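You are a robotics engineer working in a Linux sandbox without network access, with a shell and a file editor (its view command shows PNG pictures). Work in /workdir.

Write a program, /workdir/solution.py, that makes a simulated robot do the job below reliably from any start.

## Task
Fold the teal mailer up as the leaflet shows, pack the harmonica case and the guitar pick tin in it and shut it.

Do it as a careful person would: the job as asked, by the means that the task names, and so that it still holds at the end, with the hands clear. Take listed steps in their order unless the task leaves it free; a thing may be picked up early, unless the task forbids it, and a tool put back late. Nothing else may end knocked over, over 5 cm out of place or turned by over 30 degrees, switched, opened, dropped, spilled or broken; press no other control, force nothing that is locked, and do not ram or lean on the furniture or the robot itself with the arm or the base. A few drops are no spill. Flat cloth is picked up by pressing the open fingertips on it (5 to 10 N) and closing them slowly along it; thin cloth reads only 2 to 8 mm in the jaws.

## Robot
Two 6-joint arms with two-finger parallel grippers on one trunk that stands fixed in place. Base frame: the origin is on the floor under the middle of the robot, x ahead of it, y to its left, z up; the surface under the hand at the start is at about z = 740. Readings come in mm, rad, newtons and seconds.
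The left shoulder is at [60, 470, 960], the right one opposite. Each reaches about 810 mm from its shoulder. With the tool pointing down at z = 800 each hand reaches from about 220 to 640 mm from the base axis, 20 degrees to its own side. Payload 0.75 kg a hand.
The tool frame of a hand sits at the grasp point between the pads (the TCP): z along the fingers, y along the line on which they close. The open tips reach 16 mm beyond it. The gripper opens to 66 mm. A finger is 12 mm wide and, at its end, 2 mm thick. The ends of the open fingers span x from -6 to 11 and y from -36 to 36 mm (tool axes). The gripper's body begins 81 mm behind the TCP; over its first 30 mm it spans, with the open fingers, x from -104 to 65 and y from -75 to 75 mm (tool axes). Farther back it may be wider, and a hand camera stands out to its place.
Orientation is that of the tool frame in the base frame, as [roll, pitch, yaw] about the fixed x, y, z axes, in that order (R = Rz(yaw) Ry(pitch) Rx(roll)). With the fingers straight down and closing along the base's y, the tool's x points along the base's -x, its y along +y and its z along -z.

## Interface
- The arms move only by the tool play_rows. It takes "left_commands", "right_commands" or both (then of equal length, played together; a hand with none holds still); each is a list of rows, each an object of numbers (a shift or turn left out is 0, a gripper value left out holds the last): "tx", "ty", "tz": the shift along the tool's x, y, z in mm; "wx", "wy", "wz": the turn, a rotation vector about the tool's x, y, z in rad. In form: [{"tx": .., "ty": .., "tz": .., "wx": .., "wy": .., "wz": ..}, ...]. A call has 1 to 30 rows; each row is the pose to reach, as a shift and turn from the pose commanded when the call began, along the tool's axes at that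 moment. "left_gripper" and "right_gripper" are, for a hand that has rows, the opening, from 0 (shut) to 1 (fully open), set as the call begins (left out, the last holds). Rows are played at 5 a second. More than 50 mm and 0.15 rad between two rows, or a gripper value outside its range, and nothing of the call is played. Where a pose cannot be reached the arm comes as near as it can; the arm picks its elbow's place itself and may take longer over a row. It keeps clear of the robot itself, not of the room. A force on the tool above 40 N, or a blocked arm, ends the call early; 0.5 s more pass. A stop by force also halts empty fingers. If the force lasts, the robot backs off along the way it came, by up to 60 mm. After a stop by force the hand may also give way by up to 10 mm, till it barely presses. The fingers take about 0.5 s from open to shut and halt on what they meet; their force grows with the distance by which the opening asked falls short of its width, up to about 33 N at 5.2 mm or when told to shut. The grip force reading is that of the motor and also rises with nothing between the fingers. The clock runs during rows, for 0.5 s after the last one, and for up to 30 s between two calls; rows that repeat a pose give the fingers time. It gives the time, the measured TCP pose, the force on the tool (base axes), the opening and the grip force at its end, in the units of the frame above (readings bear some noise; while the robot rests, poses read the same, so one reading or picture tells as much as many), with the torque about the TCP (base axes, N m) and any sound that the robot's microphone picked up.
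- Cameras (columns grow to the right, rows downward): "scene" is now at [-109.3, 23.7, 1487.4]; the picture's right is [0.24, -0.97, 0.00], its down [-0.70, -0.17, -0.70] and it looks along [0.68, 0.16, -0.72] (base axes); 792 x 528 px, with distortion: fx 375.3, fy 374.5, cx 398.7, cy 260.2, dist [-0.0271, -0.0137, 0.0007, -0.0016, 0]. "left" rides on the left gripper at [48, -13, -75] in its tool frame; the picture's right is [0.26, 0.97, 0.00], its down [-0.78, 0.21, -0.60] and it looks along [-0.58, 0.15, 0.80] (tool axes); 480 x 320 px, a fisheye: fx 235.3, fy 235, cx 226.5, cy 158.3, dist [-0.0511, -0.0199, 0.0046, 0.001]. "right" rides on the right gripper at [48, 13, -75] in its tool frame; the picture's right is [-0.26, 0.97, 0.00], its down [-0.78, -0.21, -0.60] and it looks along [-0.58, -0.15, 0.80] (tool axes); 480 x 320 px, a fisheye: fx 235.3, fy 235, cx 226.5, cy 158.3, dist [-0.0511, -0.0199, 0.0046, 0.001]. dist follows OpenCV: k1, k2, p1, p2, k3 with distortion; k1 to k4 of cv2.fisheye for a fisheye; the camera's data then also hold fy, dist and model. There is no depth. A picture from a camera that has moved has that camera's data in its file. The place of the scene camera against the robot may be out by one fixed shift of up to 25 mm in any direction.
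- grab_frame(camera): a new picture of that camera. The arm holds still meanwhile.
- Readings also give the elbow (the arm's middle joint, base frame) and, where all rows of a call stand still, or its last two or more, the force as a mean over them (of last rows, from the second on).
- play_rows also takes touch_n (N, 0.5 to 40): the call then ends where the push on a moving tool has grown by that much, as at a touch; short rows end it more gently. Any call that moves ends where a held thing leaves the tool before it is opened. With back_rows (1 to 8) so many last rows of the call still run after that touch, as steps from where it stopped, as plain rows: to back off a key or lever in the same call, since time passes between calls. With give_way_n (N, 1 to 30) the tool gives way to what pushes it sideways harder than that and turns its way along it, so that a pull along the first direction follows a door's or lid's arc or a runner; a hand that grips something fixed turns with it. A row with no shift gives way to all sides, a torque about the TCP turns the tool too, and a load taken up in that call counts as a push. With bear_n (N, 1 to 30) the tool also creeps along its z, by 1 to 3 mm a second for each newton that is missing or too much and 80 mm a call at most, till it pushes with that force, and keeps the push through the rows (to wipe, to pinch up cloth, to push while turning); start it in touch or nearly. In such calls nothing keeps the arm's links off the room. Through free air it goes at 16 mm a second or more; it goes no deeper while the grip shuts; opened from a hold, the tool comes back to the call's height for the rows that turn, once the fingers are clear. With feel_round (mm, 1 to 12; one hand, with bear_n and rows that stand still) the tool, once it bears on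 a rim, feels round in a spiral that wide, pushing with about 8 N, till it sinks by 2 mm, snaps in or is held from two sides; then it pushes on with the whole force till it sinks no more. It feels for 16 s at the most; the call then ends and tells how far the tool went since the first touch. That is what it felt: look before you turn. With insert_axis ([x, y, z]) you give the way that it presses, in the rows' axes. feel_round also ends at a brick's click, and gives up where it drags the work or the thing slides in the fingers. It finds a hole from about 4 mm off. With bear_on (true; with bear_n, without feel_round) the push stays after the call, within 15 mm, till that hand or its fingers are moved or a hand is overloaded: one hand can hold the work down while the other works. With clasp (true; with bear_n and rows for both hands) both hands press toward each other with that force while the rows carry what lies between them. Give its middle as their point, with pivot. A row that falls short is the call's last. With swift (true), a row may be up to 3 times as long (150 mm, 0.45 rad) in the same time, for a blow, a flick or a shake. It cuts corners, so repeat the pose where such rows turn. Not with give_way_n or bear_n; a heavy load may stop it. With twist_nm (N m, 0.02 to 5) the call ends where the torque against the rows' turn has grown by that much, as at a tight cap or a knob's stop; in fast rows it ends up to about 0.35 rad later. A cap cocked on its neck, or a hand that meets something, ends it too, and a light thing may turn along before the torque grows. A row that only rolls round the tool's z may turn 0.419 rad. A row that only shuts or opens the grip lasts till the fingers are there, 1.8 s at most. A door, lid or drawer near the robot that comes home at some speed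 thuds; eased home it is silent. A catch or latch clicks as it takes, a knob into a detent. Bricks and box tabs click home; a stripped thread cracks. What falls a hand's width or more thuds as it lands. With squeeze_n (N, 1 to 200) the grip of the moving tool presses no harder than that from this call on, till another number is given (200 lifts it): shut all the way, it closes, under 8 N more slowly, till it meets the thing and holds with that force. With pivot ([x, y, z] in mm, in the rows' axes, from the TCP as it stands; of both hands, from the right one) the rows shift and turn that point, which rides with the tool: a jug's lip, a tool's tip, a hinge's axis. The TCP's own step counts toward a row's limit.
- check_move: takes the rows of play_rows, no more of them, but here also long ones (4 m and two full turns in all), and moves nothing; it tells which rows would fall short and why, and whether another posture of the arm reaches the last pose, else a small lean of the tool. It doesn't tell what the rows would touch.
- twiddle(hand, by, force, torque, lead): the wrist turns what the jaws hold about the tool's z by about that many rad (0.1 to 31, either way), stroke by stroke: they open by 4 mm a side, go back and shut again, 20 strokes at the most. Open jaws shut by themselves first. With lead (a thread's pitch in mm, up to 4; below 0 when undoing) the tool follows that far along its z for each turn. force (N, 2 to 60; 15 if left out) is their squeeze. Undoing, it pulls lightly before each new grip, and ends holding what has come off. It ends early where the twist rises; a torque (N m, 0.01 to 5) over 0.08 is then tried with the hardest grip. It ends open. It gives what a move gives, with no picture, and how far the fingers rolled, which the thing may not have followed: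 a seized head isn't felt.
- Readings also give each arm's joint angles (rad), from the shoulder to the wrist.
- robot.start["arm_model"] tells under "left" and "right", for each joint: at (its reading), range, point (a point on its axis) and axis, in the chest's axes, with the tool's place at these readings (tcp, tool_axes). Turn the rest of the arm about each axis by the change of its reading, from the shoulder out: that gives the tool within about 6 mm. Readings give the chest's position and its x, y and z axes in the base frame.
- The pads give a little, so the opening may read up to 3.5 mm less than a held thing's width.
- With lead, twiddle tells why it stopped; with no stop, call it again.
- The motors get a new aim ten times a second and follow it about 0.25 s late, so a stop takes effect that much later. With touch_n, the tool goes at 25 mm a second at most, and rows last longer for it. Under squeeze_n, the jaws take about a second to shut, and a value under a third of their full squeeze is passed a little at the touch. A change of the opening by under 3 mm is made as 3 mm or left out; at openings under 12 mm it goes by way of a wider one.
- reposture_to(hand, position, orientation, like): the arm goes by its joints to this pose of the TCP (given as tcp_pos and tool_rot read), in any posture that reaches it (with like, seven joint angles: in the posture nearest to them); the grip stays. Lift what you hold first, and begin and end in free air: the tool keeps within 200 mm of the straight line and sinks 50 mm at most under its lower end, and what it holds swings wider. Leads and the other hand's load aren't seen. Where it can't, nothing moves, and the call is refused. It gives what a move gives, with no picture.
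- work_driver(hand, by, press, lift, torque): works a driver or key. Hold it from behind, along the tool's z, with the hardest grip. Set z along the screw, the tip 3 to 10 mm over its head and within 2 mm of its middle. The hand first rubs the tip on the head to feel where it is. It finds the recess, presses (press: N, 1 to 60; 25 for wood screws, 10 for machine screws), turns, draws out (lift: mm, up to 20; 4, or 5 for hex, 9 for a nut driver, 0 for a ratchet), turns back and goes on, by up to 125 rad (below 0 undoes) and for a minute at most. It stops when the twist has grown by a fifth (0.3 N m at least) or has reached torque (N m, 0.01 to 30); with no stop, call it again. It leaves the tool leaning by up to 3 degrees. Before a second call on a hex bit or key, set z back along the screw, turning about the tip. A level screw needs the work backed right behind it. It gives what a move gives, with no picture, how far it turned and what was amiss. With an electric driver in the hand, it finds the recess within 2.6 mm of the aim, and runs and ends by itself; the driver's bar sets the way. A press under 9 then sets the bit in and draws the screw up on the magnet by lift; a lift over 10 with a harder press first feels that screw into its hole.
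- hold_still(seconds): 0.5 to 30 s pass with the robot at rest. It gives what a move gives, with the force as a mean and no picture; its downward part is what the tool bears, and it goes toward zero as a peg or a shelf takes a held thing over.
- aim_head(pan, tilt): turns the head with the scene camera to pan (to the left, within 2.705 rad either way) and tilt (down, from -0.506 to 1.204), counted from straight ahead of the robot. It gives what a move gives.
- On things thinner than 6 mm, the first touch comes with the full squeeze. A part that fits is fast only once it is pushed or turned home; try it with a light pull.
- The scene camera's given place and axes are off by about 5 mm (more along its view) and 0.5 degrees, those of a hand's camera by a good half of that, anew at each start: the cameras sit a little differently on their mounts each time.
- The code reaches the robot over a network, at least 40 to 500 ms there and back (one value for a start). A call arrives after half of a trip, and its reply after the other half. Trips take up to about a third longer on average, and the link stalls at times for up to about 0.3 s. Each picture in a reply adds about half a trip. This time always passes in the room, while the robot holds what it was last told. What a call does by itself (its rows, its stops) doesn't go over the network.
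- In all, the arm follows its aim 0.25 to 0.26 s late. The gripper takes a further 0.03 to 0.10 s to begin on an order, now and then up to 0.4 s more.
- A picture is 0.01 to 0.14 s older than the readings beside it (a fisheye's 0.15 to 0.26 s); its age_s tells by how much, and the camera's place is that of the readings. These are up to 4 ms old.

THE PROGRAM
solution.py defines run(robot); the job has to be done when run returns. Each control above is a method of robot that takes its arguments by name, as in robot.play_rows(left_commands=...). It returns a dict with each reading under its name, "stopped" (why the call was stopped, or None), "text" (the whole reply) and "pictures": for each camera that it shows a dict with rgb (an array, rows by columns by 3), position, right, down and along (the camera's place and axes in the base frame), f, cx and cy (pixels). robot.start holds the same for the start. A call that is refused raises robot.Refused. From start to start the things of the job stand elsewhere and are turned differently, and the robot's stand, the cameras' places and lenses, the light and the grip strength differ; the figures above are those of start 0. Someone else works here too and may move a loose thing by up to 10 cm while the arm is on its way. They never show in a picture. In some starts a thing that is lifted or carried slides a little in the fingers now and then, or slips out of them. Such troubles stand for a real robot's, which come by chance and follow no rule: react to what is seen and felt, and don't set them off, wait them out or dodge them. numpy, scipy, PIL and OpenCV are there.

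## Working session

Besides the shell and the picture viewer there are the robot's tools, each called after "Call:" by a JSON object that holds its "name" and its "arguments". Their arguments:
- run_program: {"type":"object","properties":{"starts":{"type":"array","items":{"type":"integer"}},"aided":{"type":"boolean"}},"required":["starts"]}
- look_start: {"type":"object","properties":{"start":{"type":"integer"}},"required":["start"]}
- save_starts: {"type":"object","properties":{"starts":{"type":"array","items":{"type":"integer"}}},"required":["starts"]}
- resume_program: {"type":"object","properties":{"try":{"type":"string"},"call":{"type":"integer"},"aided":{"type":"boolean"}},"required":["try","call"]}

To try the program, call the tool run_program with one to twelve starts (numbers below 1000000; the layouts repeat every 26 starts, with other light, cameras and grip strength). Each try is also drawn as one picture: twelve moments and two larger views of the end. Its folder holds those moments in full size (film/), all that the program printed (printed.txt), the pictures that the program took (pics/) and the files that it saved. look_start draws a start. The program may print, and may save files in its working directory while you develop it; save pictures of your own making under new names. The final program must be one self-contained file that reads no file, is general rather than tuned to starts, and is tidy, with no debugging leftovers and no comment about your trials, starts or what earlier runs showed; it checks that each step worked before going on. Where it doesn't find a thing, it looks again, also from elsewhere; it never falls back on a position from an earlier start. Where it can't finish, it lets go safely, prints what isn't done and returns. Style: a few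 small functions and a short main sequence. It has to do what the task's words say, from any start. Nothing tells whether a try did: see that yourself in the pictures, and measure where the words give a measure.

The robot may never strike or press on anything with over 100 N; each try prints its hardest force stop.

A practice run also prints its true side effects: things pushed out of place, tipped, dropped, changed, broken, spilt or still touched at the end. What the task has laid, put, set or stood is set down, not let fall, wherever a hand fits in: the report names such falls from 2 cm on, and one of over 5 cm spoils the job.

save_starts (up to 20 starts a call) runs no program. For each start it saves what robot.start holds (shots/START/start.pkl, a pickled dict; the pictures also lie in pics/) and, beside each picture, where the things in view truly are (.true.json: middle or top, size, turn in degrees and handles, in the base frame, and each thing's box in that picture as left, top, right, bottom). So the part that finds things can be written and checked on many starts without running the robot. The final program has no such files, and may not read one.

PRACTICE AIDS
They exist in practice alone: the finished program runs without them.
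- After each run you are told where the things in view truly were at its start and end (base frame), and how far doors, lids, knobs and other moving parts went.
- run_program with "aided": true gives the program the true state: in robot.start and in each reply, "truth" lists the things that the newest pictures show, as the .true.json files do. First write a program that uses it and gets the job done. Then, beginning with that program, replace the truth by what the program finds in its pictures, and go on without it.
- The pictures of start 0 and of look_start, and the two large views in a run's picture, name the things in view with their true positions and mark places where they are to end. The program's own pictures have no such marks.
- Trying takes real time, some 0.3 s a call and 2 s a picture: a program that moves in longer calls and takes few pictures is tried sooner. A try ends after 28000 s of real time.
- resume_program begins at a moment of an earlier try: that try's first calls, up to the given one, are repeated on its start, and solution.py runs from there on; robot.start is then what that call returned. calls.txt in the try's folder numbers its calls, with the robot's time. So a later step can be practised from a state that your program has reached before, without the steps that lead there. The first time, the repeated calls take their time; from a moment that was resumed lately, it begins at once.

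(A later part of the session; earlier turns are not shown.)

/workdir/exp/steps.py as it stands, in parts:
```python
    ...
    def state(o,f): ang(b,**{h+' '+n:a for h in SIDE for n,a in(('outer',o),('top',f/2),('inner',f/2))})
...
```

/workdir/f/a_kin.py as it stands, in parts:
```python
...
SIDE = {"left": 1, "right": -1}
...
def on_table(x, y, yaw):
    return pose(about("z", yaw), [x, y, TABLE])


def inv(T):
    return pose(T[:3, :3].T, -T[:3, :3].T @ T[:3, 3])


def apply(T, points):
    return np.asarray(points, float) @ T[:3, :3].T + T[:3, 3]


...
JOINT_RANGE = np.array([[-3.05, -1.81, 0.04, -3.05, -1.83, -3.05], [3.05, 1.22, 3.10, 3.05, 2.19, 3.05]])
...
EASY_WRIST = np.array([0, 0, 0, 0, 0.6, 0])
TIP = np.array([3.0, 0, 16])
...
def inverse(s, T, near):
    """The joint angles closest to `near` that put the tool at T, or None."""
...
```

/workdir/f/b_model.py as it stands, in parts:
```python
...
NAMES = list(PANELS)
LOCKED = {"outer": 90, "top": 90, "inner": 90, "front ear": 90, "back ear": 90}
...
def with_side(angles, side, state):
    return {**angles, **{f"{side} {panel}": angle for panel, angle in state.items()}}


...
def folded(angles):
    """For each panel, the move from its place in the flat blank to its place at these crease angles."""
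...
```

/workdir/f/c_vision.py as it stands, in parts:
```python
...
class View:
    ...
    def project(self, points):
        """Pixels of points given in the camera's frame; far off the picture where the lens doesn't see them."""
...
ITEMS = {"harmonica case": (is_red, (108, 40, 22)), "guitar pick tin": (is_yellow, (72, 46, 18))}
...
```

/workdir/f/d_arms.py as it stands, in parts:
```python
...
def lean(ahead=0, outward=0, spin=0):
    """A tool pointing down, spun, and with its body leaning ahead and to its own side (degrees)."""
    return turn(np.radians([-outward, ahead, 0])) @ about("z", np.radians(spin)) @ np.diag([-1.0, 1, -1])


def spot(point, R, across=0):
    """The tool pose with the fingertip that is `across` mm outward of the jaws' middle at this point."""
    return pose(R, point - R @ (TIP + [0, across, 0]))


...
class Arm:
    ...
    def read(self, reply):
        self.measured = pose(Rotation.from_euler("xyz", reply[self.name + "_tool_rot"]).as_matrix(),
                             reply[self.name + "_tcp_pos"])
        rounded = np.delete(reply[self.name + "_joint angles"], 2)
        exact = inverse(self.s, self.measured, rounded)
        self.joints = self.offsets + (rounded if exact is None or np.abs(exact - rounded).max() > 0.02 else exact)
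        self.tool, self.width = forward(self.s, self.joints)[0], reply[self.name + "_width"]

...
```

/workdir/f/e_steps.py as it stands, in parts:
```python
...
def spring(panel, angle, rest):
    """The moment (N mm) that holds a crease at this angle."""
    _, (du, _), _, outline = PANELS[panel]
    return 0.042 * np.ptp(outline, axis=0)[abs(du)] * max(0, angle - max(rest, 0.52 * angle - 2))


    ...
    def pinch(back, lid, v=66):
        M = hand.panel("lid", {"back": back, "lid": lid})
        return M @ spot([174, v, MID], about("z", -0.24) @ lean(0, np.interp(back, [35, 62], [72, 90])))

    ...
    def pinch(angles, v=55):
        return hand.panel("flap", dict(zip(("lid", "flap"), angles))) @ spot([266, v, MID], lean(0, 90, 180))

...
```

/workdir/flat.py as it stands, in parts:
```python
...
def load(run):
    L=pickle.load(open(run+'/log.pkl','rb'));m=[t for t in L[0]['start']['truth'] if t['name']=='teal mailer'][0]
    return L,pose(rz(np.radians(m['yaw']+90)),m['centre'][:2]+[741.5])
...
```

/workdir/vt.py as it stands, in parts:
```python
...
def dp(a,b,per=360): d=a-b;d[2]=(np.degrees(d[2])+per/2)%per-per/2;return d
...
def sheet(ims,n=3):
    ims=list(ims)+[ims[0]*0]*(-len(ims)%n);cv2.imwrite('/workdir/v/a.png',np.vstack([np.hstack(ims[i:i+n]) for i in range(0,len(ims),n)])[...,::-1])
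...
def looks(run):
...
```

View /workdir/v/a.png

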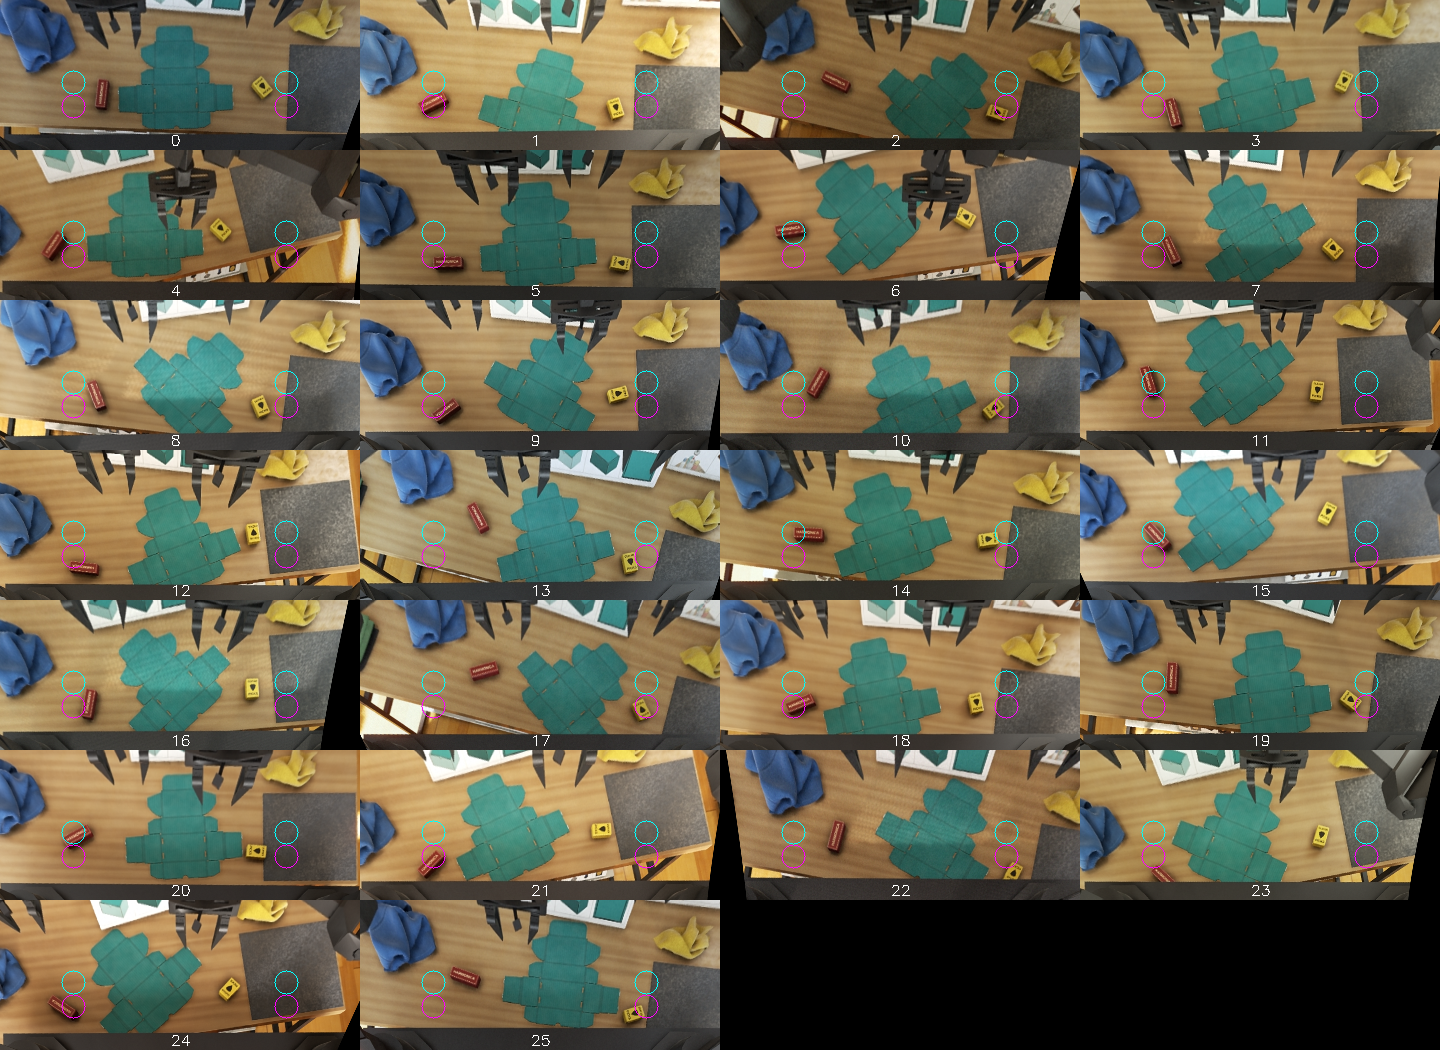

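```bash
cd /workdir && ./rep 048_start1 | tail -22; ./tr 048_start1 'fold the side' . | head -30
```

```text
== 048_start1 t=646
 136 fold back wall         316 9 -1 e-2,1,0 | lbe 4 BA 38  
 178 fold back wall         405 5 1 e-1,2,-0 | BA 34  
 210 fold back wall         405 5 1 e-1,1,-0 | rbe -44 lbe -44 LI -50 BA 89  
 264 fold front wall        410 5 -3 e-1,1,0 | FR 51  
 308 fold front wall        415 5 -4 e0,1,1 | lfe -28 BA 87 FR 89 rfe -28  
 364 fold left back ear     412 5 -3 e0,1,0 | lbe 98 LI -43 BA 91  
 400 fold left front ear    413 5 -3 e1,1,0 | lfe 98  
 452 fold right back ear    409 6 -5 e-0,2,-0 | rbe 98 | SEEN rbe 91(98) 
 491 fold right front ear   409 6 -5 e-0,2,0 | rfe 98 | SEEN lfe 104(98) 
 524 raise right side       409 7 -5 e0,3,-0 | ri 24 ro 49 | SEEN lfe 105(98) ri 10(24) 
 540 raise left side        409 5 -4 e0,1,1 | rt 6 | SEEN lfe 105(98) rt 24(6) ri 8(24) 
 573 raise left side        409 5 -4 e0,1,1 | li 6 lo 49 | SEEN rt 23(6) ri 9(24) 
 583 fold side walls        408 4 -4 e0,1,1 | lt 17 | SEEN rt 23(6) rfe 88(97) 
 646 fold side walls        408 4 -4 e107,-181,37 | li 99 lt 80 lo 90 rbe 89 lbe 90 lfe 90 ri 74 rt 34 ro 43 LI -51 rfe 89 | SEEN LI -44(-51) ro 90(43) ri 90(74) rt 90(34) LOST
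  !! 646 MISHAP fold the side walls: Mishap("the mailer isn't seen as expected")
 646 fold side walls        408 4 -4 e107,-181,37 |  | SEEN LI -44(-51) ro 90(43) ri 90(74) rt 90(34) LOST
 646 fold side walls        408 4 -4 e107,-181,37 |  | SEEN LI -44(-51) ro 90(43) ri 90(74) rt 90(34) LOST
== 048_start1 t=646
 576 fold_sides:7 r 1,12,5 lag -0,0,0 F -2,5,10 w0.0 [-0,-1,-1] 
 578 fold_sides:7 r -45,42,185 lag -0,2,-2 F -0,-1,-2 w0.0 [-1,-2,-1] lt 17
 581 fold_sides:7 r -62,235,140 lag -0,0,-0 F 4,-3,-1 w0.0 [-1,-2,-1] 
 583 fold_sides:7 r -62,234,141 lag 0,1,-1 F -1,-0,-0 w66.0 [-1,-2,-1] 
 583 fold side walls 408 4 -4 e0,1,1 | | SEEN rt 23(6) rfe 88(97) 
 587 fold_sides:9 l -95,215,140 lag 0,-2,-0 F 0,0,-2 w54.9 r -61,234,141 lag 1,0,-1 F -2,1,1 w54.9 [-0,-1,-1] 
 589 fold_sides:10 l -12,213,84 lag 2,0,1 F -3,0,2 w54.9 [-0,-1,-1] 
 591 fold_sides:10 r -10,213,85 lag 0,-0,-1 F -2,0,3 w54.9 [-0,-1,-1] 
 592 fold_sides:11 l -11,189,66 lag 1,-1,1 F -2,2,2 w54.9 r -10,189,67 lag 0,-0,-0 F -2,1,2 w54.9 [-0,-1,-1] 
 596 fold_sides:12 l -14,80,73 lag 4,4,-1 F -0,1,-3 w54.9 r -13,80,76 lag 3,4,-4 F 0,1,-3 w54.9 [ 1,-4,0] li 10 lt 27 lo 91 ri 35 rt 11 ro 91
 599 fold_sides:13 l -16,67,39 lag 8,1,6 F -2,3,4 w54.9 r -14,67,43 lag 5,1,2 F -0,0,2 w54.9 [ 1,-3,0] li 22 lt 98 ri 94 rt 25
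 600 fold_sides:14 l -18,76,36 lag 10,4,6 F -3,1,3 w32.2 r -17,78,36 lag 9,1,5 F -1,2,2 w32.2 [-1,-1,-1] li 45 rbe 90 lbe 95 ri 125 rfe 89
 603 fold_sides:16 l -12,73,8 lag 4,5,-1 F -4,3,3 w32.2 r -12,74,9 lag 4,4,-1 F -2,4,3 w32.2 [ 1,-1,-1] li 60 lfe 94 ri 136 rt 19
 606 fold_sides:17 l -12,83,15 lag 4,1,-1 F 4,-4,-3 w8.7 r -11,87,11 lag 3,-3,4 F 1,-4,-3 w8.4 [ 2,-2,-1] tilt 1 li 109 lt 72 lbe 90 lfe 90 ri 122 rt 58
 607 fold_sides:21 [ 1,-3,-1] tilt 1 
 612 fold_sides:22 l -9,84,8 lag 1,-1,1 F -5,4,16 w8.7 r -8,85,7 lag 0,-2,1 F -0,2,10 w8.4 [ 4,-2,-1] li 103 lt 78 rt 60
 614 fold_sides:23 l -9,84,8 lag 1,-1,1 F -5,4,5 w8.7 r -8,85,7 lag 0,-2,1 F -3,6,8 w8.4 [ 4,-2,-1] ri 119
 616 fold_sides:16 l -13,74,6 lag 5,4,2 F -3,4,2 w31.6 r -12,74,9 lag 4,4,-2 F -3,5,2 w31.6 [ 1,-1,0] ri 112 rt 46
 619 fold_sides:17 l -11,84,13 lag 2,0,1 F 3,-4,-0 w9.0 r -11,85,14 lag 3,-1,1 F 2,-3,-3 w9.3 heard: click, click [ 2,-1,0] tilt 5 ri 122 rt 57
 620 fold_sides:21 [ 2,-1,0] tilt 5 
 625 fold_sides:22 l -8,86,6 lag 0,-3,3 F 0,2,12 w8.7 r -9,84,7 lag 1,-1,1 F -1,3,10 w8.4 [ 5,-0,0] ri 119 rt 60
 627 fold_sides:23 l -8,86,6 lag -0,-3,2 F -1,3,2 w8.7 r -8,84,8 lag 0,-1,0 F -1,2,-1 w8.4 [6,1,0] 
 629 fold_sides:29 l -8,84,7 lag 0,-1,2 F -0,1,0 w19.5 r -8,82,8 lag -0,1,-0 F -1,1,-0 w18.3 [ 5,-2,0] li 99 lt 80 rt 50
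 632 fold_sides:30 l -10,77,27 lag 2,1,-0 F 4,-4,-2 w35.6 r -9,77,26 lag 1,1,0 F 3,-5,-0 w36.3 [-1,-5,2] tilt 11 ri 110 rt 44
 634 fold_sides:31 l -9,69,55 lag 1,1,0 F 4,-3,-2 w54.6 r -8,71,56 lag -0,-0,-1 F 3,-5,0 w55.5 [-14,-0,6] tilt 22 ri 100 rt 28 ro 83
 637 fold_sides:32 l -10,79,63 lag 0,109,4 F 1,-1,-0 w55.2 r -8,79,67 lag -2,109,-0 F 0,-1,1 w54.2 [-45,33,-19] tilt 19 ri 84 rt 34 ro 57
 640 fold_sides:32 l -10,189,64 lag 0,-0,3 F 2,-1,-4 w53.9 [-14,129,-23] tilt 11 ro 41 LI -49
 642 fold_sides:33 l -95,214,140 lag -0,-0,0 F 4,-0,-3 w53.9 [-92,166,-22] tilt 14 
 644 fold_sides:33 r -59,234,141 lag -1,0,-1 F 3,-0,-2 w53.9 [-92,166,-22] tilt 14 
```

```bash
cd /workdir && cat t9.py; python3 t9.py 048_start1 048_start2 048_start5 048_start11 2>&1 | cut -c1-200 | head -70
```

```text
from vt import *
for r in sys.argv[1:]:
    L=pickle.load(open('runs/%s/log.pkl'%r,'rb'));print(r);n=0
    for e,p in zip(L,L[1:]):
        if e['kind']=='move' and e['where'].startswith('fold_sides') and int(e['where'][11:])>15 and p['kind']=='pic' and n<13:
            A=tangles(p['truth']);n+=1
            if e['arms']['left']['width']>34: break
            print(' %.0f'%e['t'],e['where'][11:],*['| %.1f %.1f %.1f w%.1f g%.0f F%.0f z%.0f'%(A.get(h+' outer',0),A.get(h+' top',0),A.get(h+' inner',0),a['width'],e['reply'][h+'_grasp_force'],e['reply'][h+'_contact_force'][2],apply(a['tool'],TIP)[2]-740) for h,a in e['arms'].items()],len(e['reply'].get('heard') or '')and 'CLICK' or '')
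048_start1
 603 16 | 90.3 98.9 59.6 w32.2 g1 F3 z8 | 90.4 19.1 136.5 w32.2 g1 F3 z9 
 606 17 | 89.9 71.5 108.7 w8.7 g33 F-3 z15 | 90.4 57.7 121.8 w8.4 g29 F-3 z11 
 607 21 | 89.9 71.5 108.6 w9.0 g18 F-3 z15 | 90.4 58.8 120.7 w8.7 g17 F-3 z11 
 612 22 | 89.8 77.6 102.7 w8.7 g16 F16 z8 | 90.4 60.3 119.3 w8.4 g16 F10 z7 
 614 23 | 89.7 78.6 101.7 w8.7 g16 F5 z8 | 90.4 60.4 119.2 w8.4 g17 F8 z7 
 616 16 | 89.7 79.1 100.2 w31.6 g0 F2 z6 | 88.9 45.9 112.3 w31.6 g0 F2 z9 
 619 17 | 89.7 80.1 100.2 w9.0 g19 F-0 z13 | 90.4 57.4 122.1 w9.3 g11 F-3 z14 CLICK
 620 21 | 89.7 80.1 100.2 w9.0 g19 F-0 z14 | 90.4 58.7 120.8 w8.7 g20 F-2 z14 
 625 22 | 89.7 80.1 100.2 w8.7 g18 F12 z6 | 90.4 60.2 119.4 w8.4 g19 F10 z7 
 627 23 | 89.7 80.1 100.2 w8.7 g17 F2 z6 | 90.4 60.4 119.3 w8.4 g20 F-1 z8 
 629 29 | 89.6 80.2 99.1 w19.5 g0 F0 z7 | 90.1 50.4 120.4 w18.3 g0 F-0 z8 
048_start2
 667 16 | 89.6 98.3 60.6 w32.0 g1 F4 z6 | 90.3 98.8 59.6 w32.1 g1 F3 z7 
 669 17 | 89.9 73.1 107.1 w8.5 g29 F-2 z11 | 89.7 80.9 99.4 w9.1 g29 F-3 z12 CLICK
 670 21 | 89.9 72.9 107.2 w8.7 g18 F-2 z11 | 89.7 80.9 99.4 w9.3 g18 F-2 z12 
 675 22 | 89.8 75.8 104.4 w8.6 g18 F16 z6 | 89.7 81.0 99.4 w8.7 g16 F11 z4 
 676 23 | 89.8 76.5 103.8 w8.6 g18 F8 z6 | 89.7 81.0 99.4 w8.7 g16 F6 z4 
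 678 16 | 89.7 77.2 102.0 w31.6 g0 F2 z3 | 89.6 81.1 98.2 w31.7 g0 F0 z4 
 680 17 | 89.7 78.7 101.6 w9.0 g16 F-0 z10 | 89.7 82.1 98.3 w9.2 g16 F0 z10 
 681 21 | 89.7 78.7 101.6 w9.0 g16 F0 z11 | 89.7 82.1 98.3 w9.2 g16 F0 z10 
 685 22 | 89.7 80.2 100.1 w8.8 g15 F20 z9 | 89.7 82.1 98.3 w8.8 g15 F18 z9 CLICK
 686 23 | 89.7 80.2 100.1 w8.7 g15 F6 z9 | 89.7 82.1 98.3 w8.8 g15 F13 z9 
 687 29 | 89.6 80.3 99.0 w19.7 g0 F2 z5 | 89.6 82.2 97.1 w19.8 g0 F1 z7 
048_start5
 650 16 | 90.4 98.8 59.8 w32.2 g1 F4 z8 | 90.3 98.9 59.7 w32.2 g1 F3 z8 
 653 17 | 89.9 72.4 107.8 w8.5 g33 F-2 z13 | 89.9 72.2 108.0 w8.5 g33 F-3 z13 
 655 21 | 89.9 72.5 107.6 w8.9 g18 F-2 z13 | 89.9 72.2 108.0 w8.9 g18 F-2 z13 
 660 22 | 89.8 75.9 104.3 w8.5 g16 F15 z8 | 89.8 76.2 104.1 w8.9 g17 F18 z8 
 662 23 | 89.8 76.6 103.6 w8.5 g16 F6 z8 | 89.8 77.4 102.9 w8.9 g17 F10 z8 
 664 16 | 89.7 78.0 101.3 w31.4 g1 F1 z5 | 89.7 78.1 101.2 w31.8 g0 F1 z6 
 667 17 | 89.7 80.2 100.2 w8.9 g19 F0 z14 | 89.7 80.1 100.2 w9.2 g19 F-1 z14 CLICK
 668 21 | 89.7 80.2 100.2 w8.9 g19 F-1 z14 | 89.7 80.1 100.2 w9.2 g19 F0 z14 
 673 22 | 89.7 80.2 100.1 w8.9 g18 F21 z13 | 89.7 80.2 100.1 w8.9 g18 F22 z13 
 675 23 | 89.7 80.2 100.1 w8.9 g18 F13 z13 | 89.7 80.2 100.1 w8.9 g18 F12 z13 
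 676 29 | 89.6 80.3 98.9 w19.6 g0 F2 z8 | 89.6 80.3 99.0 w19.6 g0 F2 z8 
048_start11
 626 16 | 90.1 98.5 60.5 w31.9 g0 F3 z7 | 90.3 98.7 60.8 w31.2 g1 F3 z9 
 628 17 | 90.0 70.3 109.8 w8.7 g24 F-3 z13 | 90.0 70.3 109.8 w8.7 g20 F-2 z15 
 630 21 | 90.0 70.3 109.8 w9.1 g15 F-4 z13 | 90.0 70.3 109.8 w9.1 g15 F-4 z15 
 634 22 | 89.8 75.3 104.9 w8.7 g14 F14 z7 | 89.7 78.4 101.9 w8.7 g14 F16 z9 
 636 23 | 89.8 76.1 104.1 w8.7 g14 F8 z7 | 89.7 79.4 101.0 w8.7 g14 F6 z9 
 638 16 | 89.7 76.8 102.4 w31.5 g0 F2 z5 | 89.6 79.5 99.8 w31.5 g0 F2 z7 
 640 17 | 89.7 78.3 102.0 w9.1 g16 F1 z13 | 89.7 80.2 100.2 w9.1 g16 F-0 z15 CLICK
 641 21 | 89.7 78.3 102.0 w9.1 g16 F1 z13 | 89.7 80.2 100.2 w9.1 g16 F-0 z15 
 645 22 | 89.7 79.7 100.7 w8.7 g14 F12 z6 | 89.7 80.2 100.2 w8.7 g15 F10 z7 
 647 23 | 89.7 80.0 100.3 w8.7 g16 F2 z5 | 89.7 80.2 100.1 w8.7 g15 F5 z8 
 648 29 | 89.6 80.1 99.2 w19.8 g0 F0 z6 | 89.6 80.3 99.0 w19.8 g0 F1 z8 
```

```bash
cd /workdir && cat > t11.py <<'E'
"item truth over time: python3 t11.py RUN_startK"
from vt import *
for r in sys.argv[1:]:
    L=pickle.load(open('runs/%s/log.pkl'%r,'rb'));print(r)
    for n in ITEMS:
        last=None;s=''
        for e in L:
            if e['kind']=='pic' and e['truth']:
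                for t in e['truth']:
                    if t['name']==n:
                        p=np.r_[t['centre'],t['yaw'],t.get('tilt',0)]
                        if last is None or np.abs(p-last).max()>2: s+=' %d:(%d,%d,%d,y%d,t%d)'%(e['t'],*p);last=p
        print('  ',n,s)
E
python3 t11.py 048_start2 048_start13 047_start20; ./tr 048_start2 'move the pick' . | head -22; ./tr 048_start2 'pack the harm' . | tail -16; ./tr 048_start13 'move the pick' . | head -12
```

```text
048_start2
   harmonica case  5:(432,252,751,y154,t0) 62:(336,430,751,y153,t0) 883:(352,390,751,y159,t0)
   guitar pick tin  5:(312,-372,749,y-19,t0) 77:(252,-346,749,y-15,t0) 98:(340,-424,749,y-14,t0) 833:(366,-248,775,y-1,t4) 844:(398,-31,752,y-1,t0) 857:(378,-30,752,y-2,t0)
048_start13
   harmonica case  6:(467,251,751,y-63,t0) 59:(328,427,751,y-62,t0) 848:(385,238,785,y-179,t22) 861:(418,18,754,y-179,t0) 918:(412,19,754,y-178,t0) 920:(410,16,754,y-180,t0) 928:(411,28,754,y-179,t0) 955:(408,27,754,y-179,t0) 960:(401,26,754,y-179,t0)
   guitar pick tin  6:(288,-330,749,y-79,t0) 77:(295,-343,749,y-79,t0) 100:(335,-428,750,y-78,t2) 791:(367,-252,780,y0,t6) 803:(393,-34,752,y0,t0) 819:(368,-34,752,y1,t0) 918:(365,-33,752,y1,t0) 920:(361,-35,752,y-1,t0) 923:(362,-32,752,y0,t0) 928:(362,-23,752,y0,t0) 956:(358,-24,752,y0,t1) 960:(353,-25,752,y0,t0) 968:(350,-27,752,y0,t0)
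047_start20
   harmonica case  6:(394,390,751,y-150,t0) 69:(334,426,751,y-151,t0) 800:(401,229,786,y-179,t22) 806:(444,10,789,y-179,t22) 808:(441,11,761,y-179,t22) 810:(443,10,754,y-179,t0) 880:(436,12,754,y-179,t0) 908:(433,14,754,y-179,t0)
   guitar pick tin  6:(342,-290,750,y175,t2) 87:(335,-427,751,y175,t0) 736:(388,-255,779,y-180,t4) 743:(420,-36,783,y-179,t4) 745:(419,-35,755,y-180,t4) 746:(419,-35,752,y180,t0) 768:(386,-32,752,y-179,t0) 880:(380,-30,752,y-178,t0) 908:(377,-28,752,y-178,t0)
== 048_start2 t=883
 64 pick:4 
 67 pick:6 r 188,193,77 lag -1,-1,0 F -1,2,1 w66.0 [4,3,1] 
 68 pick:16 r 182,193,28 lag 0,-1,1 F 0,-1,2 w66.0
 69 pick:17 r 181,193,7 lag 1,-2,-0 F -0,1,4 w65.9
 72 pick:18 r 181,192,6 lag 1,-1,1 F 0,-0,2 w0.0
 !! 72 MISHAP move the pick tin aside: Mishap("the guitar pick tin isn't in the fingers")
 72 r 181,192,6 lag 0,-0,0 F -0,1,1 w8.0
 74 r 181,192,96 lag 1,-0,0 F 0,-0,-2 w8.0
 76 r 98,68,140 lag 0,-0,0 F 1,-1,1 w8.0
 77 r 99,68,139 lag -2,-0,1 F 1,-1,0 w66.0 [4,3,1] 
 77 move pick tin aside 304 -109 -43 e-4,-3,-1 | 
 84 pick:4 
 86 pick:6 r 125,216,76 lag -0,-2,1 F -0,1,1 w66.0 [4,3,1] 
 87 pick:16 r 124,214,29 lag -3,-0,-0 F 0,-1,2 w66.0
 88 pick:17 r 122,214,7 lag -1,-0,-0 F 0,-1,1 w66.0
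 90 pick:18 r 121,215,7 lag 1,-1,0 F 0,1,4 w45.1
 93 park:8 r 237,211,23 lag 1,0,0 F -3,1,1 w45.1
 94 park:9 r 239,209,10 lag -1,2,-1 F -1,1,1 w45.1
 95 park:10 r 239,210,9 lag -1,2,-0 F -1,2,2 w65.1
 96 park:11 r 236,212,98 lag 1,-1,-1 F -0,-1,-2 w65.1
 99 park:12 r 97,69,139 lag 1,-1,1 F 2,-2,-1 w65.1 [4,3,1] 
== 048_start2 t=883
 !! 72 MISHAP move the pick tin aside: Mishap("the guitar pick tin isn't in the fingers")
 !! 327 MISHAP fold the front wall: Mishap('stopped in row 22 (right hand): the force on the tool passed its limit at 40 N (the readings are from after the stop); the commanded pose is now the measured one')
 869 look_inside:2 l -12,33,105 lag 2,2,-0 F -4,6,-1 w65.7
 870 look_inside:3 [-1,3,-0] 
 872 pack:3 l -69,224,140 lag 0,0,0 F 3,-1,-1 w65.7 [-1,3,-0] 
 873 pick:4 
 875 pick:6 l -71,429,81 lag -1,1,-0 F -2,1,1 w65.7 [-1,3,-0] 
 877 pick:16 l -72,428,33 lag 1,-1,0 F 0,0,2 w65.7
 878 pick:17 l -72,427,11 lag 1,-0,0 F 0,-0,2 w65.7
 880 pick:18 l -72,427,10 lag 1,0,1 F 1,0,2 w39.4
 883 put_in:5 l -35,335,38 lag 0,0,0 F -0,-1,0 w0.0 r -62,226,141 lag 0,-0,0 F -1,-0,-0 w66.0
 !! 883 MISHAP pack the harmonica case: Mishap('stopped in row 8 (left hand): the held thing left the tool; the commanded pose is now the measured one')
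== 048_start13 t=979
 62 pick:4 
 64 pick:6 r -99,266,77 lag 1,-0,0 F -3,0,0 w66.0 [-5,-1,0] 
 65 pick:16 r -102,266,30 lag 4,-1,-1 F 0,-1,1 w66.0
 67 pick:17 r -99,265,5 lag 1,-0,2 F 0,0,3 w66.0
 68 pick:18 r -99,265,4 lag 1,-1,3 F -0,0,2 w45.1
 70 park:8 l 64,265,137 lag 0,0,0 F -0,-0,1 w66.0 r -88,309,22 lag 0,-0,0 F 1,-1,-1 w10.3
 !! 70 MISHAP move the pick tin aside: Mishap('stopped in row 6 (right hand): the held thing left the tool; the commanded pose is now the measured one')
 71 l 64,264,140 lag 0,-0,0 F 0,-0,-3 w66.0 r -88,309,22 lag 0,1,-0 F 0,1,-0 w0.0
 72 r -88,310,22 lag -0,-2,-0 F 1,0,2 w7.9
 74 r -90,309,111 lag 1,0,1 F -0,-0,-2 w7.9
 76 r -36,175,139 lag 0,-0,1 F -0,-0,2 w7.9
```

```bash
cd /workdir && ./tr 048_start2 'fold the front' . | sed -n '14,30p'; ./tr 048_start11 'fold the back' 'slide:(19|20|21|22|23)|fold back' | head -24; ./rep 048_start5 | grep -E "ear|!!"; ./rep 048_start16 | grep -E "ear|!!|front wall"
```

```text
 274 flick:10 l -87,103,15 lag -1,2,-1 F 1,-0,2 w66.0
 275 flick:11 l -87,104,4 lag -1,1,0 F 0,-0,2 w66.0
 276 flick:14 l -87,102,3 lag 0,-1,1 F -1,9,6 w66.0
 278 flick:17 l -92,91,31 lag 4,3,1 F 0,-0,-3 w66.0
 279 flick:18 l -87,106,42 lag -0,-1,-0 F 2,-3,-2 w66.0
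 282 get_under:8 l -89,119,35 lag 1,0,-1 F -0,-1,1 w66.0
 283 get_under:9 l -90,120,30 lag 2,0,-0 F 0,-0,2 w66.0
 284 get_under:10 l -91,95,31 lag 3,2,-0 F -3,3,2 w66.0
 285 raise_wall:13 l -97,73,30 lag -1,-0,1 F -2,4,0 w66.0
 289 raise_wall:15 l -27,79,62 lag -6,-4,1 F -5,2,0 w66.0
 291 raise_wall:17 l -29,80,59 lag -9,-6,-1 F -5,2,2 w44.4
 292 raise_wall:17 l -35,79,57 lag -11,-6,-1 F -4,1,2 w22.7
 293 raise_wall:17 l -41,79,57 lag -13,-7,-2 F -4,5,7 w3.9
 296 raise_wall:19 
 297 raise_wall:20 l -40,80,56 lag -13,-8,-1 F -2,1,1 w66.0
 300 raise_wall:21 l -73,69,60 lag -1,1,0 F 1,-1,2 w65.9
 301 raise_wall:22 l -101,131,91 lag -0,2,0 F 2,-1,-4 w65.9
== 048_start11 t=964
 98 slide:20 l 23,47,4 lag 1,2,-1 F -1,6,13 w0.0 r -187,87,1 lag 6,2,4 F 4,-0,-2 w0.0
 99 slide:23 r -89,109,3 lag 6,-3,3 F 2,-2,-3 w0.0
 100 slide:23 r -86,109,4 lag 3,-2,1 F 1,-0,-2 w0.0
 101 slide:23 r -83,106,6 lag 0,1,-1 F 2,-2,-3 w0.0
 109 fold back wall 431 9 18 e-1,-4,-0 | 
 122 slide:20 l 6,120,4 lag 1,1,-0 F -3,7,11 w0.0 r -148,77,1 lag 2,-2,4 F -0,4,3 w0.0
 123 slide:23 r -94,105,2 lag 9,2,3 F -2,3,2 w0.0
 124 slide:23 r -88,106,3 lag 4,1,2 F -2,2,1 w0.0
 126 slide:23 r -85,107,3 lag 1,-0,2 F -0,0,-1 w0.0
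 134 fold back wall 430 2 14 e-1,-4,-1 | 
 146 slide:20 l -1,127,5 lag 1,-1,-0 F 2,-1,-0 w0.0 r -139,80,4 lag 1,-1,1 F -0,3,5 w0.0
 154 fold back wall 418 2 9 e-1,-3,-0 | 
 167 slide:20 l 1,123,5 lag -1,2,-0 F -3,3,11 w0.0 r -110,99,4 lag -8,-6,0 F 3,4,8 w0.0
 168 slide:23 r -80,112,4 lag -5,-3,0 F 4,5,10 w0.0
 169 slide:23 l 1,123,5 lag -2,2,-0 F -0,1,10 w0.0 r -82,111,4 lag -3,-2,0 F 6,5,10 w0.0
 170 slide:23 r -88,108,4 lag 3,1,0 F 4,4,10 w0.0
 178 fold back wall 406 -2 2 e-1,-4,-0 | 
 !! 178 MISHAP fold the back wall: Mishap("the mailer doesn't slide")
 178 fold back wall 406 -2 2 e-1,-4,-0 | 
 193 fold back wall 409 1 2 e-1,-4,-0 | 
 227 fold back wall 406 3 4 e-1,-3,-0 | 
 241 fold back wall 409 6 4 e-1,-4,-0 | 
 271 fold back wall 409 6 3 e-1,-4,-1 | 
 384 fold left back ear     419 8 -2 e-3,-1,-0 | lbe 99 BA 84 LI -43  
 422 fold left front ear    420 7 -3 e-3,-1,-0 | lfe 97  
 475 fold right back ear    420 6 -5 e-4,-0,-0 | rbe 99 BA 88 | SEEN rbe 91(99) 
 512 fold right front ear   420 6 -5 e-4,-0,0 | rfe 98 | SEEN rfe 84(98) 
  !! 512 MISHAP fold the right front ear: Mishap('the right front ear stands at 84 degrees')
 520 fold right front ear   420 6 -5 e-4,-0,0 |  | SEEN rfe 86(98) 
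  !! 1000 MISHAP tuck the wings in: Mishap("the left hand can't reach [391.  80. 858.]")
  !! 1066 MISHAP tuck the wings in: Mishap('the lid stands at 19 degrees')
 271 fold front wall        412 -1 -2 e10,-0,1 | FR 53  
 310 fold front wall        415 -1 -2 e12,-1,1 | rfe -20 FR 88 lfe -20  
 358 fold left back ear     415 3 -0 e13,-0,1 | lbe 98 LI -43  
 391 fold left front ear    415 3 -1 e12,-0,0 | lfe 97  
 406 fold right back ear    416 4 -1 e13,1,-0 |  | SEEN lfe 103(97) 
 438 fold right back ear    414 3 -4 e13,2,-1 | rbe 98 | SEEN lfe 103(97) 
 470 fold right front ear   414 3 -3 e13,2,-0 | rfe 97 | SEEN lfe 105(97) rfe 78(97) 
  !! 470 MISHAP fold the right front ear: Mishap('the right front ear stands at 78 degrees')
 477 fold right front ear   414 2 -3 e13,1,0 |  | SEEN rfe 82(97) 
 490 fold right front ear   416 1 -3 e14,1,-0 |  | SEEN lfe 103(97) rfe 82(97) 
 522 fold right front ear   416 1 -3 e13,1,-0 | rfe 101 | SEEN lfe 103(97) 
  !! 923 MISHAP tuck the wings in: Mishap("the left hand can't reach [390.  76. 857.]")
  !! 978 MISHAP tuck the wings in: Mishap('the lid stands at 18 degrees')
```

```bash
cd /workdir && cat > t12.py <<'E'
from vt import *
for r in sorted(glob.glob('runs/04[78]*')):
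    L=pickle.load(open(r+'/log.pkl','rb'));s=r[5:]
    M=[e for e in L if e['kind']=='move' and e['step']=='fold the front wall' and e['where'].startswith('bend')]
    for e in M[:2]:
        B=on_table(*e['place'])
        s+=' | '+' '.join('%s %s F%s'%(h[0],apply(inv(B)@a['tool'],TIP).round().astype(int),(np.array(e['reply'][h+'_contact_force'])@B[:3,:3]).round().astype(int)) for h,a in e['arms'].items())+(' STOP' if e['reply']['stopped'] else '')
    print(' '.join(s.split()))
E
python3 t12.py; ./rep 048_start16 | head -8; for r in runs/048*; do ./rep ${r#runs/} | grep -E "fold front wall.*FR [89]" | cut -c1-90; done
```

```text
047_start0 | l [-5 39 38] F[-7 1 13] r [ 32 -43 5] F[-1 -4 19] | l [-3 42 35] F[-5 0 9] r [ 31 -43 5] F[ 0 -4 20]
047_start13 | l [ 1 50 35] F[-10 8 15] r [ 33 -46 5] F[ 3 0 19] | l [ 2 50 32] F[-4 1 8] r [ 33 -46 5] F[ 1 -3 21]
047_start2 | l [ 0 52 34] F[-12 11 19] r [ 33 -45 2] F[ 4 3 22] | l [ 2 52 31] F[-4 1 8] r [ 33 -45 3] F[ 3 2 22]
047_start20 | l [-3 42 38] F[-7 2 15] r [ 31 -47 5] F[ 2 -2 18] | l [ 0 47 33] F[-3 2 8] r [ 31 -47 5] F[ 0 -3 21]
047_start7 | l [-4 40 39] F[-7 2 15] r [ 32 -43 5] F[ 0 -4 19] | l [ 0 45 34] F[-5 1 9] r [ 32 -43 5] F[ 0 -4 20]
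047_start9 | l [ 1 51 36] F[-12 10 18] r [ 32 -46 4] F[ 2 0 21] | l [ 3 52 33] F[-4 1 7] r [ 32 -46 4] F[ 2 0 24]
048_start1 | l [-2 49 34] F[-12 10 19] r [ 31 -48 5] F[ 2 0 21] | l [ 0 49 31] F[-4 2 9] r [ 31 -48 5] F[ 3 0 25]
048_start11 | l [-4 42 37] F[-5 2 14] r [ 31 -44 5] F[-1 -5 20] | l [-3 42 36] F[-3 -1 12] r [ 31 -44 5] F[-1 -4 21]
048_start13 | l [-6 39 38] F[-8 1 13] r [ 35 -44 5] F[ 2 -2 20] | l [-3 42 33] F[-5 0 8] r [ 35 -44 5] F[ 2 -2 21]
048_start16 | l [-5 41 37] F[-8 2 15] r [ 33 -45 4] F[ 0 -2 20] | l [-2 45 34] F[-6 1 9] r [ 33 -45 4] F[-1 -4 23]
048_start2 | l [ 2 50 36] F[1 0 3] r [ 33 -41 2] F[-1 -2 1] STOP | l [ 0 51 33] F[-11 10 15] r [ 32 -44 1] F[ 0 -3 18]
048_start22 | l [-5 39 39] F[-8 1 14] r [ 32 -44 4] F[ 4 4 18] | l [-2 43 35] F[-3 -1 9] r [ 32 -44 4] F[ 3 1 22]
048_start4
048_start5 | l [-1 50 35] F[-14 10 19] r [ 33 -45 5] F[ 1 -2 19] | l [ 1 51 32] F[-5 2 9] r [ 33 -44 5] F[ 1 0 19]
== 048_start16 t=978
  96 fold back wall         396 -8 8 e11,0,1 |   
 158 fold back wall         391 1 2 e10,0,-0 | lbe 6 BA 38  
 223 fold back wall         409 0 1 e11,0,1 | lbe -44 LI -51 BA 89 rbe -44  
 271 fold front wall        412 -1 -2 e10,-0,1 | FR 53  
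 310 fold front wall        415 -1 -2 e12,-1,1 | rfe -20 FR 88 lfe -20  
 358 fold left back ear     415 3 -0 e13,-0,1 | lbe 98 LI -43  
 391 fold left front ear    415 3 -1 e12,-0,0 | lfe 97  
 308 fold front wall        415 5 -4 e0,1,1 | lfe -28 BA 87 FR 89 rfe -28  
 361 fold front wall        419 9 -1 e1,-4,-1 | lfe -15 rfe -15 FR 86  
 323 fold front wall        406 -1 -2 e7,-0,-1 | rfe -22 FR 88 lfe -22  
 310 fold front wall        415 -1 -2 e12,-1,1 | rfe -20 FR 88 lfe -20  
 400 fold front wall        416 -2 -2 e-0,-4,0 | rfe -27 FR 90 lfe -27  
 313 fold front wall        405 -1 -3 e-1,-4,0 | rfe -24 FR 88 lfe -24  
 329 fold front wall        421 6 -5 e-3,-0,0 | rfe -29 lfe -29 BA 86 FR 90  
```

```bash
cd /workdir && cat > t13.py <<'E'
"arm error from set-down items, hold z, camera errors"
from vt import *
for r in sorted(glob.glob('runs/%s*'%sys.argv[1])):
    L=pickle.load(open(r+'/log.pkl','rb'));s=r[5:]
    for n,h in zip(ITEMS,SIDE):
        M=[i for i,e in enumerate(L) if e['kind']=='move' and e['where'].startswith('park') and n.split()[-1] in e['step'] and e['arms'][h]['width']<50 and e['arms'][h]['width']>30]
        if M:
            T=[t for e in L[M[-1]:] if e['kind']=='pic' and e['truth'] for t in e['truth'] if t['name']==n]
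            if T: s+=' %s err %s'%(h[0],(apply(L[M[-1]]['arms'][h]['tool'],TIP)-T[0]['centre'])[:2].round())
        z=[apply(e['arms'][h]['tool'],TIP)[2]-740 for e in L if e['kind']=='look' and e['holder']==h]
        if z: s+=' z%.1f'%np.median(z)
        s+=' off%s'%(L[-2]['arms'][h]['offsets']*1e3).round().astype(int) if 'arms' in L[-2] else ' off%s'%(L[-1]['arms'][h]['offsets']*1e3).round().astype(int)
    E=[dp(e['place'],tp) for e,_,tp,_ in looks(r[5:]) if e['ok']]
    print(' '.join(s.split()),'| box',np.median(E,0).round())
E
python3 t13.py 048;python3 t13.py 047
```

```text
048_start1 z4.1 off[ 8 2 -2 -27 15 24] r err [-2. 2.] z4.7 off[-14 -4 -1 45 15 -23] | box [-0.  1.  0.]
048_start11 l err [ 1. -4.] z4.0 off[ -1 4 -8 32 -9 -39] r err [-4. -3.] z5.0 off[ 3 0 1 -30 21 60] | box [ 1. -4. -0.]
048_start13 l err [ 6. -3.] z4.6 off[ 30 -1 1 -51 -45 -19] r err [-1. 2.] z4.4 off[-42 -3 -8 109 21 -27] | box [ 7.  0. -0.]
048_start16 l err [ 4. -1.] z3.9 off[-26 0 -7 68 -25 60] r err [9. 2.] z4.0 off[ -3 -4 4 21 -63 17] | box [13.  0.  0.]
048_start2 l err [-2. -4.] z1.2 off[ -7 -4 10 59 -12 7] r err [-3. -0.] z1.2 off[-2 2 5 17 2 30] | box [-0. -3. -0.]
048_start22 l err [-6. -2.] z5.0 off[-24 -5 -3 90 13 53] r err [-7. -3.] z3.7 off[-12 0 5 -1 24 -55] | box [-1. -4. -0.]
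048_start4 l err [-3. 2.] off[-25 -2 4 55 -6 62] r err [ -81. -324.] off[ -23 -4 0 73 -5 -116] | box [3. 1. 1.]
048_start5 l err [-5. 1.] z4.4 off[ 15 4 -1 -41 18 50] r err [-6. -3.] z4.4 off[-3 -8 10 5 18 37] | box [-3. -0. -0.]
047_start0 l err [-4. -3.] z4.4 off[ 5 -8 8 5 -10 11] r err [-4. -3.] z4.5 off[ 8 -6 8 -22 0 13] | box [ 1. -1.  0.]
047_start13 l err [ 5. -4.] z4.8 off[ 30 -2 3 -51 -45 -21] r err [-1. 3.] z4.2 off[-42 -2 -10 108 21 -26] | box [ 7.  0. -1.]
047_start2 l err [-2. -4.] z1.8 off[-11 -6 12 58 -14 9] r err [-2. -2.] z2.3 off[-3 2 1 15 1 27] | box [ 1. -2.  0.]
047_start20 l err [ 0. -1.] z4.7 off[ 0 -6 4 23 -11 11] r err [-1. 2.] z4.0 off[ 9 -2 -1 -27 11 57] | box [ 2. -2. -0.]
047_start7 l err [-4. 0.] z4.8 off[-3 2 -2 5 15 34] r err [-3. 1.] z4.1 off[ -9 -4 0 39 11 -45] | box [-1.  1.  0.]
047_start9 l err [-3. 4.] z4.9 off[ 12 -2 7 -48 -3 17] r err [4. 3.] z3.8 off[ 20 5 -1 -28 -28 -25] | box [3. 3. 0.]
```

```bash
cd /workdir && ./tr 048_start5 'tuck the wings' . | tail -32 | cut -c1-190; ./tr 048_start5 'raise the lid' 'raise lid'
```

```text
 988 tuck_wings:13 l -67,224,140 lag 0,-1,-0 F 3,-0,-1 w51.8 r -64,227,141 lag -2,-1,-1 F 3,-1,-2 w52.2 [3,1,0] 
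 991 tuck_wings:14 l 72,129,140 lag 0,0,1 F -5,1,1 w51.8 [3,1,0] 
 994 tuck_wings:14 r 71,129,141 lag 1,-1,0 F -5,2,2 w52.2 [3,1,0] 
 996 tuck_wings:15 l 51,89,140 lag 1,-0,1 F 6,-2,-3 w51.8 r 51,88,139 lag 1,-0,1 F 5,-2,-4 w52.2 [3,1,0] 
 998 tuck_wings:17 l 39,53,140 lag 5,7,0 F -5,5,3 w51.8 r 39,53,140 lag 5,7,0 F -5,4,2 w52.2 [1,1,0] lw 118 rw 116
 1000 tuck_wings:18 l 30,53,141 lag 7,11,-1 F 6,-3,0 w36.3 r 30,54,141 lag 7,10,-1 F 6,-2,-0 w36.6 [-2,-0,0] tilt 1 lw 120 rw 120
 !! 1000 MISHAP tuck the wings in: Mishap("the left hand can't reach [391,80,858]")
 1002 l 30,53,141 lag -0,-0,0 F 5,-1,-3 w44.4 [-3,-0,0] lw 115
 1004 l 70,135,140 lag -1,-1,1 F -4,1,2 w44.4 [-3,5,0] lw 70 rw 112
 1007 l -65,224,141 lag -1,0,-1 F 3,-0,-1 w44.4 [-3,8,0] rw 107
 1009 l -66,224,141 lag -1,-0,-1 F 3,-2,-2 w65.9 [-3,8,0] 
 1011 r 30,54,142 lag -0,0,-0 F 5,-2,-4 w44.0 [-3,9,0] rw 101
 1013 r 71,137,143 lag -2,-2,-0 F -5,1,2 w44.0 [-3,9,0] rw 71
 1016 r -65,227,141 lag -1,-0,-1 F 4,-1,-2 w44.0 [-3,9,0] 
 1017 r -65,227,141 lag -1,-1,-1 F 3,-2,-2 w65.9 [-3,9,0] 
1017 tuck wings in 390 10 -0 e-3,-0,-0 | 
1017 tuck wings in 390 10 -0 e-3,-0,-0 | 
 1025 tuck_wings:13 l -59,215,141 lag -1,-0,-1 F 4,-1,-1 w52.2 r -59,235,141 lag -1,-1,-1 F 3,-1,-2 w52.2 [3,0,0] 
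 1030 tuck_wings:14 l 69,126,140 lag 0,0,0 F -5,2,1 w52.2 [3,0,0] 
 1034 tuck_wings:14 r 69,126,141 lag -0,1,-0 F -6,2,1 w52.2 [3,0,0] 
 1036 tuck_wings:15 l 50,85,141 lag -0,1,-0 F 5,-1,-3 w52.2 r 49,85,140 lag 1,1,1 F 5,-2,-2 w52.2 [3,0,0] 
 1039 tuck_wings:17 l 40,55,141 lag 3,5,-1 F -3,4,3 w52.2 r 40,55,141 lag 4,6,-1 F -5,4,2 w52.2 [0,0,0] lw 114 rw 114
 1041 tuck_wings:18 l 31,56,141 lag 5,8,-0 F 6,-3,-0 w36.3 r 31,57,140 lag 5,7,0 F 6,-2,0 w36.3 [-2,-2,0] rw 118
 1046 tuck_wings:19 l -27,56,94 lag 8,8,-1 F 3,-0,-0 w36.3 r -27,57,94 lag 8,7,-1 F 4,-2,-0 w36.3 [-6,-2,0] BA 91 LI 56
 1050 tuck_wings:21 [-6,-2,0] 
 1053 tuck_wings:22 l -17,79,100 lag 1,0,-1 F 3,-2,-2 w35.5 r -17,79,101 lag 1,0,-1 F 0,-1,-1 w36.6 [-7,-3,0] lw 88 rw 88 LI 47
 1054 tuck_wings:23 l 0,143,123 lag 1,-0,0 F 4,-2,-3 w35.5 r 1,142,124 lag -0,0,-0 F 3,-2,-2 w36.6 [-8,-4,0] lw 80 rw 79 LI 20
 1059 tuck_wings:24 l -59,216,142 lag -1,-1,-2 F 3,-1,-2 w35.5 [-8,-4,0] 
 1064 tuck_wings:24 r -60,235,141 lag 0,0,-1 F 3,-1,-1 w36.6 [-8,-4,0] 
 1066 tuck_wings:24 l -59,215,143 lag -1,0,-3 F 4,-1,-2 w65.5 r -61,235,141 lag 1,-0,-1 F 1,-1,-2 w65.5 [-8,-4,0] 
1066 tuck wings in 379 6 -0 e-3,0,-0 | 
 !! 1066 MISHAP tuck the wings in: Mishap('the lid stands at 19 degrees')
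== 048_start5 t=1066
 !! 512 MISHAP fold the right front ear: Mishap('the right front ear stands at 84 degrees')
 948 raise lid 398 0 -1 e-3,-1,-0 | 
 978 raise lid 397 1 -0 e-3,-1,-0 | 
 !! 1000 MISHAP tuck the wings in: Mishap("the left hand can't reach [391,80,858]")
 !! 1066 MISHAP tuck the wings in: Mishap('the lid stands at 19 degrees')
```

```bash
cd /workdir
cat > d2.py <<'E'
exec(''.join(open(f'/workdir/f/{f}.py').read() for f in('a_kin','b_model','c_vision','d_arms','e_steps')))
np.set_printoptions(suppress=True,linewidth=220,precision=2)
JOINT_RANGE*=10
A=with_side(with_side(dict.fromkeys(NAMES[1:],0),'left',LOCKED),'right',LOCKED);A.update(back=90,front=90)
for x in(385,410):
 for tilt in(115,105):
  q=EASY_WRIST;print(x,tilt)
  for lid in(0,15,30,45,56):
    F=folded({**A,'lid':lid,'left wing':103});T=on_table(x,0,0)@spot(apply(F['left wing'],[193,108,0]),F['lid'][:3,:3]@lean(0,tilt),-18)
    q=inverse(1,T,q);print('  ',lid,q)
E
python3 d2.py
```

```text
385 115
   0 [ 0.43  0.95  1.35 -1.57 -1.57  0.84]
   15 [ 0.45  0.86  1.48 -1.63 -1.47  0.57]
   30 [ 0.48  0.78  1.61 -1.65 -1.35  0.29]
   45 [ 0.51  0.72  1.73 -1.63 -1.22 -0.01]
   56 [ 0.53  0.69  1.82 -1.58 -1.12 -0.24]
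385 105
   0 [ 0.43  0.86  1.56 -1.44 -1.46  0.71]
   15 [ 0.45  0.8   1.66 -1.46 -1.39  0.42]
   30 [ 0.48  0.75  1.76 -1.44 -1.32  0.12]
   45 [ 0.5   0.73  1.85 -1.4  -1.25 -0.2 ]
   56 [ 0.52  0.72  1.91 -1.35 -1.2  -0.45]
410 115
   0 [ 0.41  1.02  1.21 -1.59 -1.59  0.92]
   15 [ 0.43  0.92  1.35 -1.65 -1.49  0.64]
   30 [ 0.45  0.83  1.49 -1.68 -1.38  0.35]
   45 [ 0.48  0.77  1.63 -1.67 -1.24  0.05]
   56 [ 0.5   0.73  1.71 -1.62 -1.14 -0.18]
410 105
   0 [ 0.41  0.92  1.44 -1.47 -1.46  0.78]
   15 [ 0.43  0.85  1.55 -1.49 -1.4   0.49]
   30 [ 0.45  0.8   1.66 -1.48 -1.33  0.18]
   45 [ 0.47  0.77  1.75 -1.45 -1.25 -0.14]
   56 [ 0.49  0.76  1.81 -1.4  -1.2  -0.38]
```

```bash
cd /workdir
cat > t14.py <<'E'
from vt import *
ims=[]
for r in ('048_start5','048_start13'):
  for e,V,tp,TA in looks(r):
    if e['step']=='pack the pick tin' and not e['holder']:
        vs=V()
  v=vs[0];im=v.lens['rgb'].copy()
  for x in(335,380,420):
    for y in(425,-425): cv2.circle(im,tuple(v.project(apply(inv(v.place),[x,y,755])).astype(int).tolist()),3,(255,0,255),-1)
  ims.append(cv2.resize(im[130:300,130:670],None,fx=2,fy=2))
sheet(ims,1)
E
python3 t14.py
```

```text
(no output)
```

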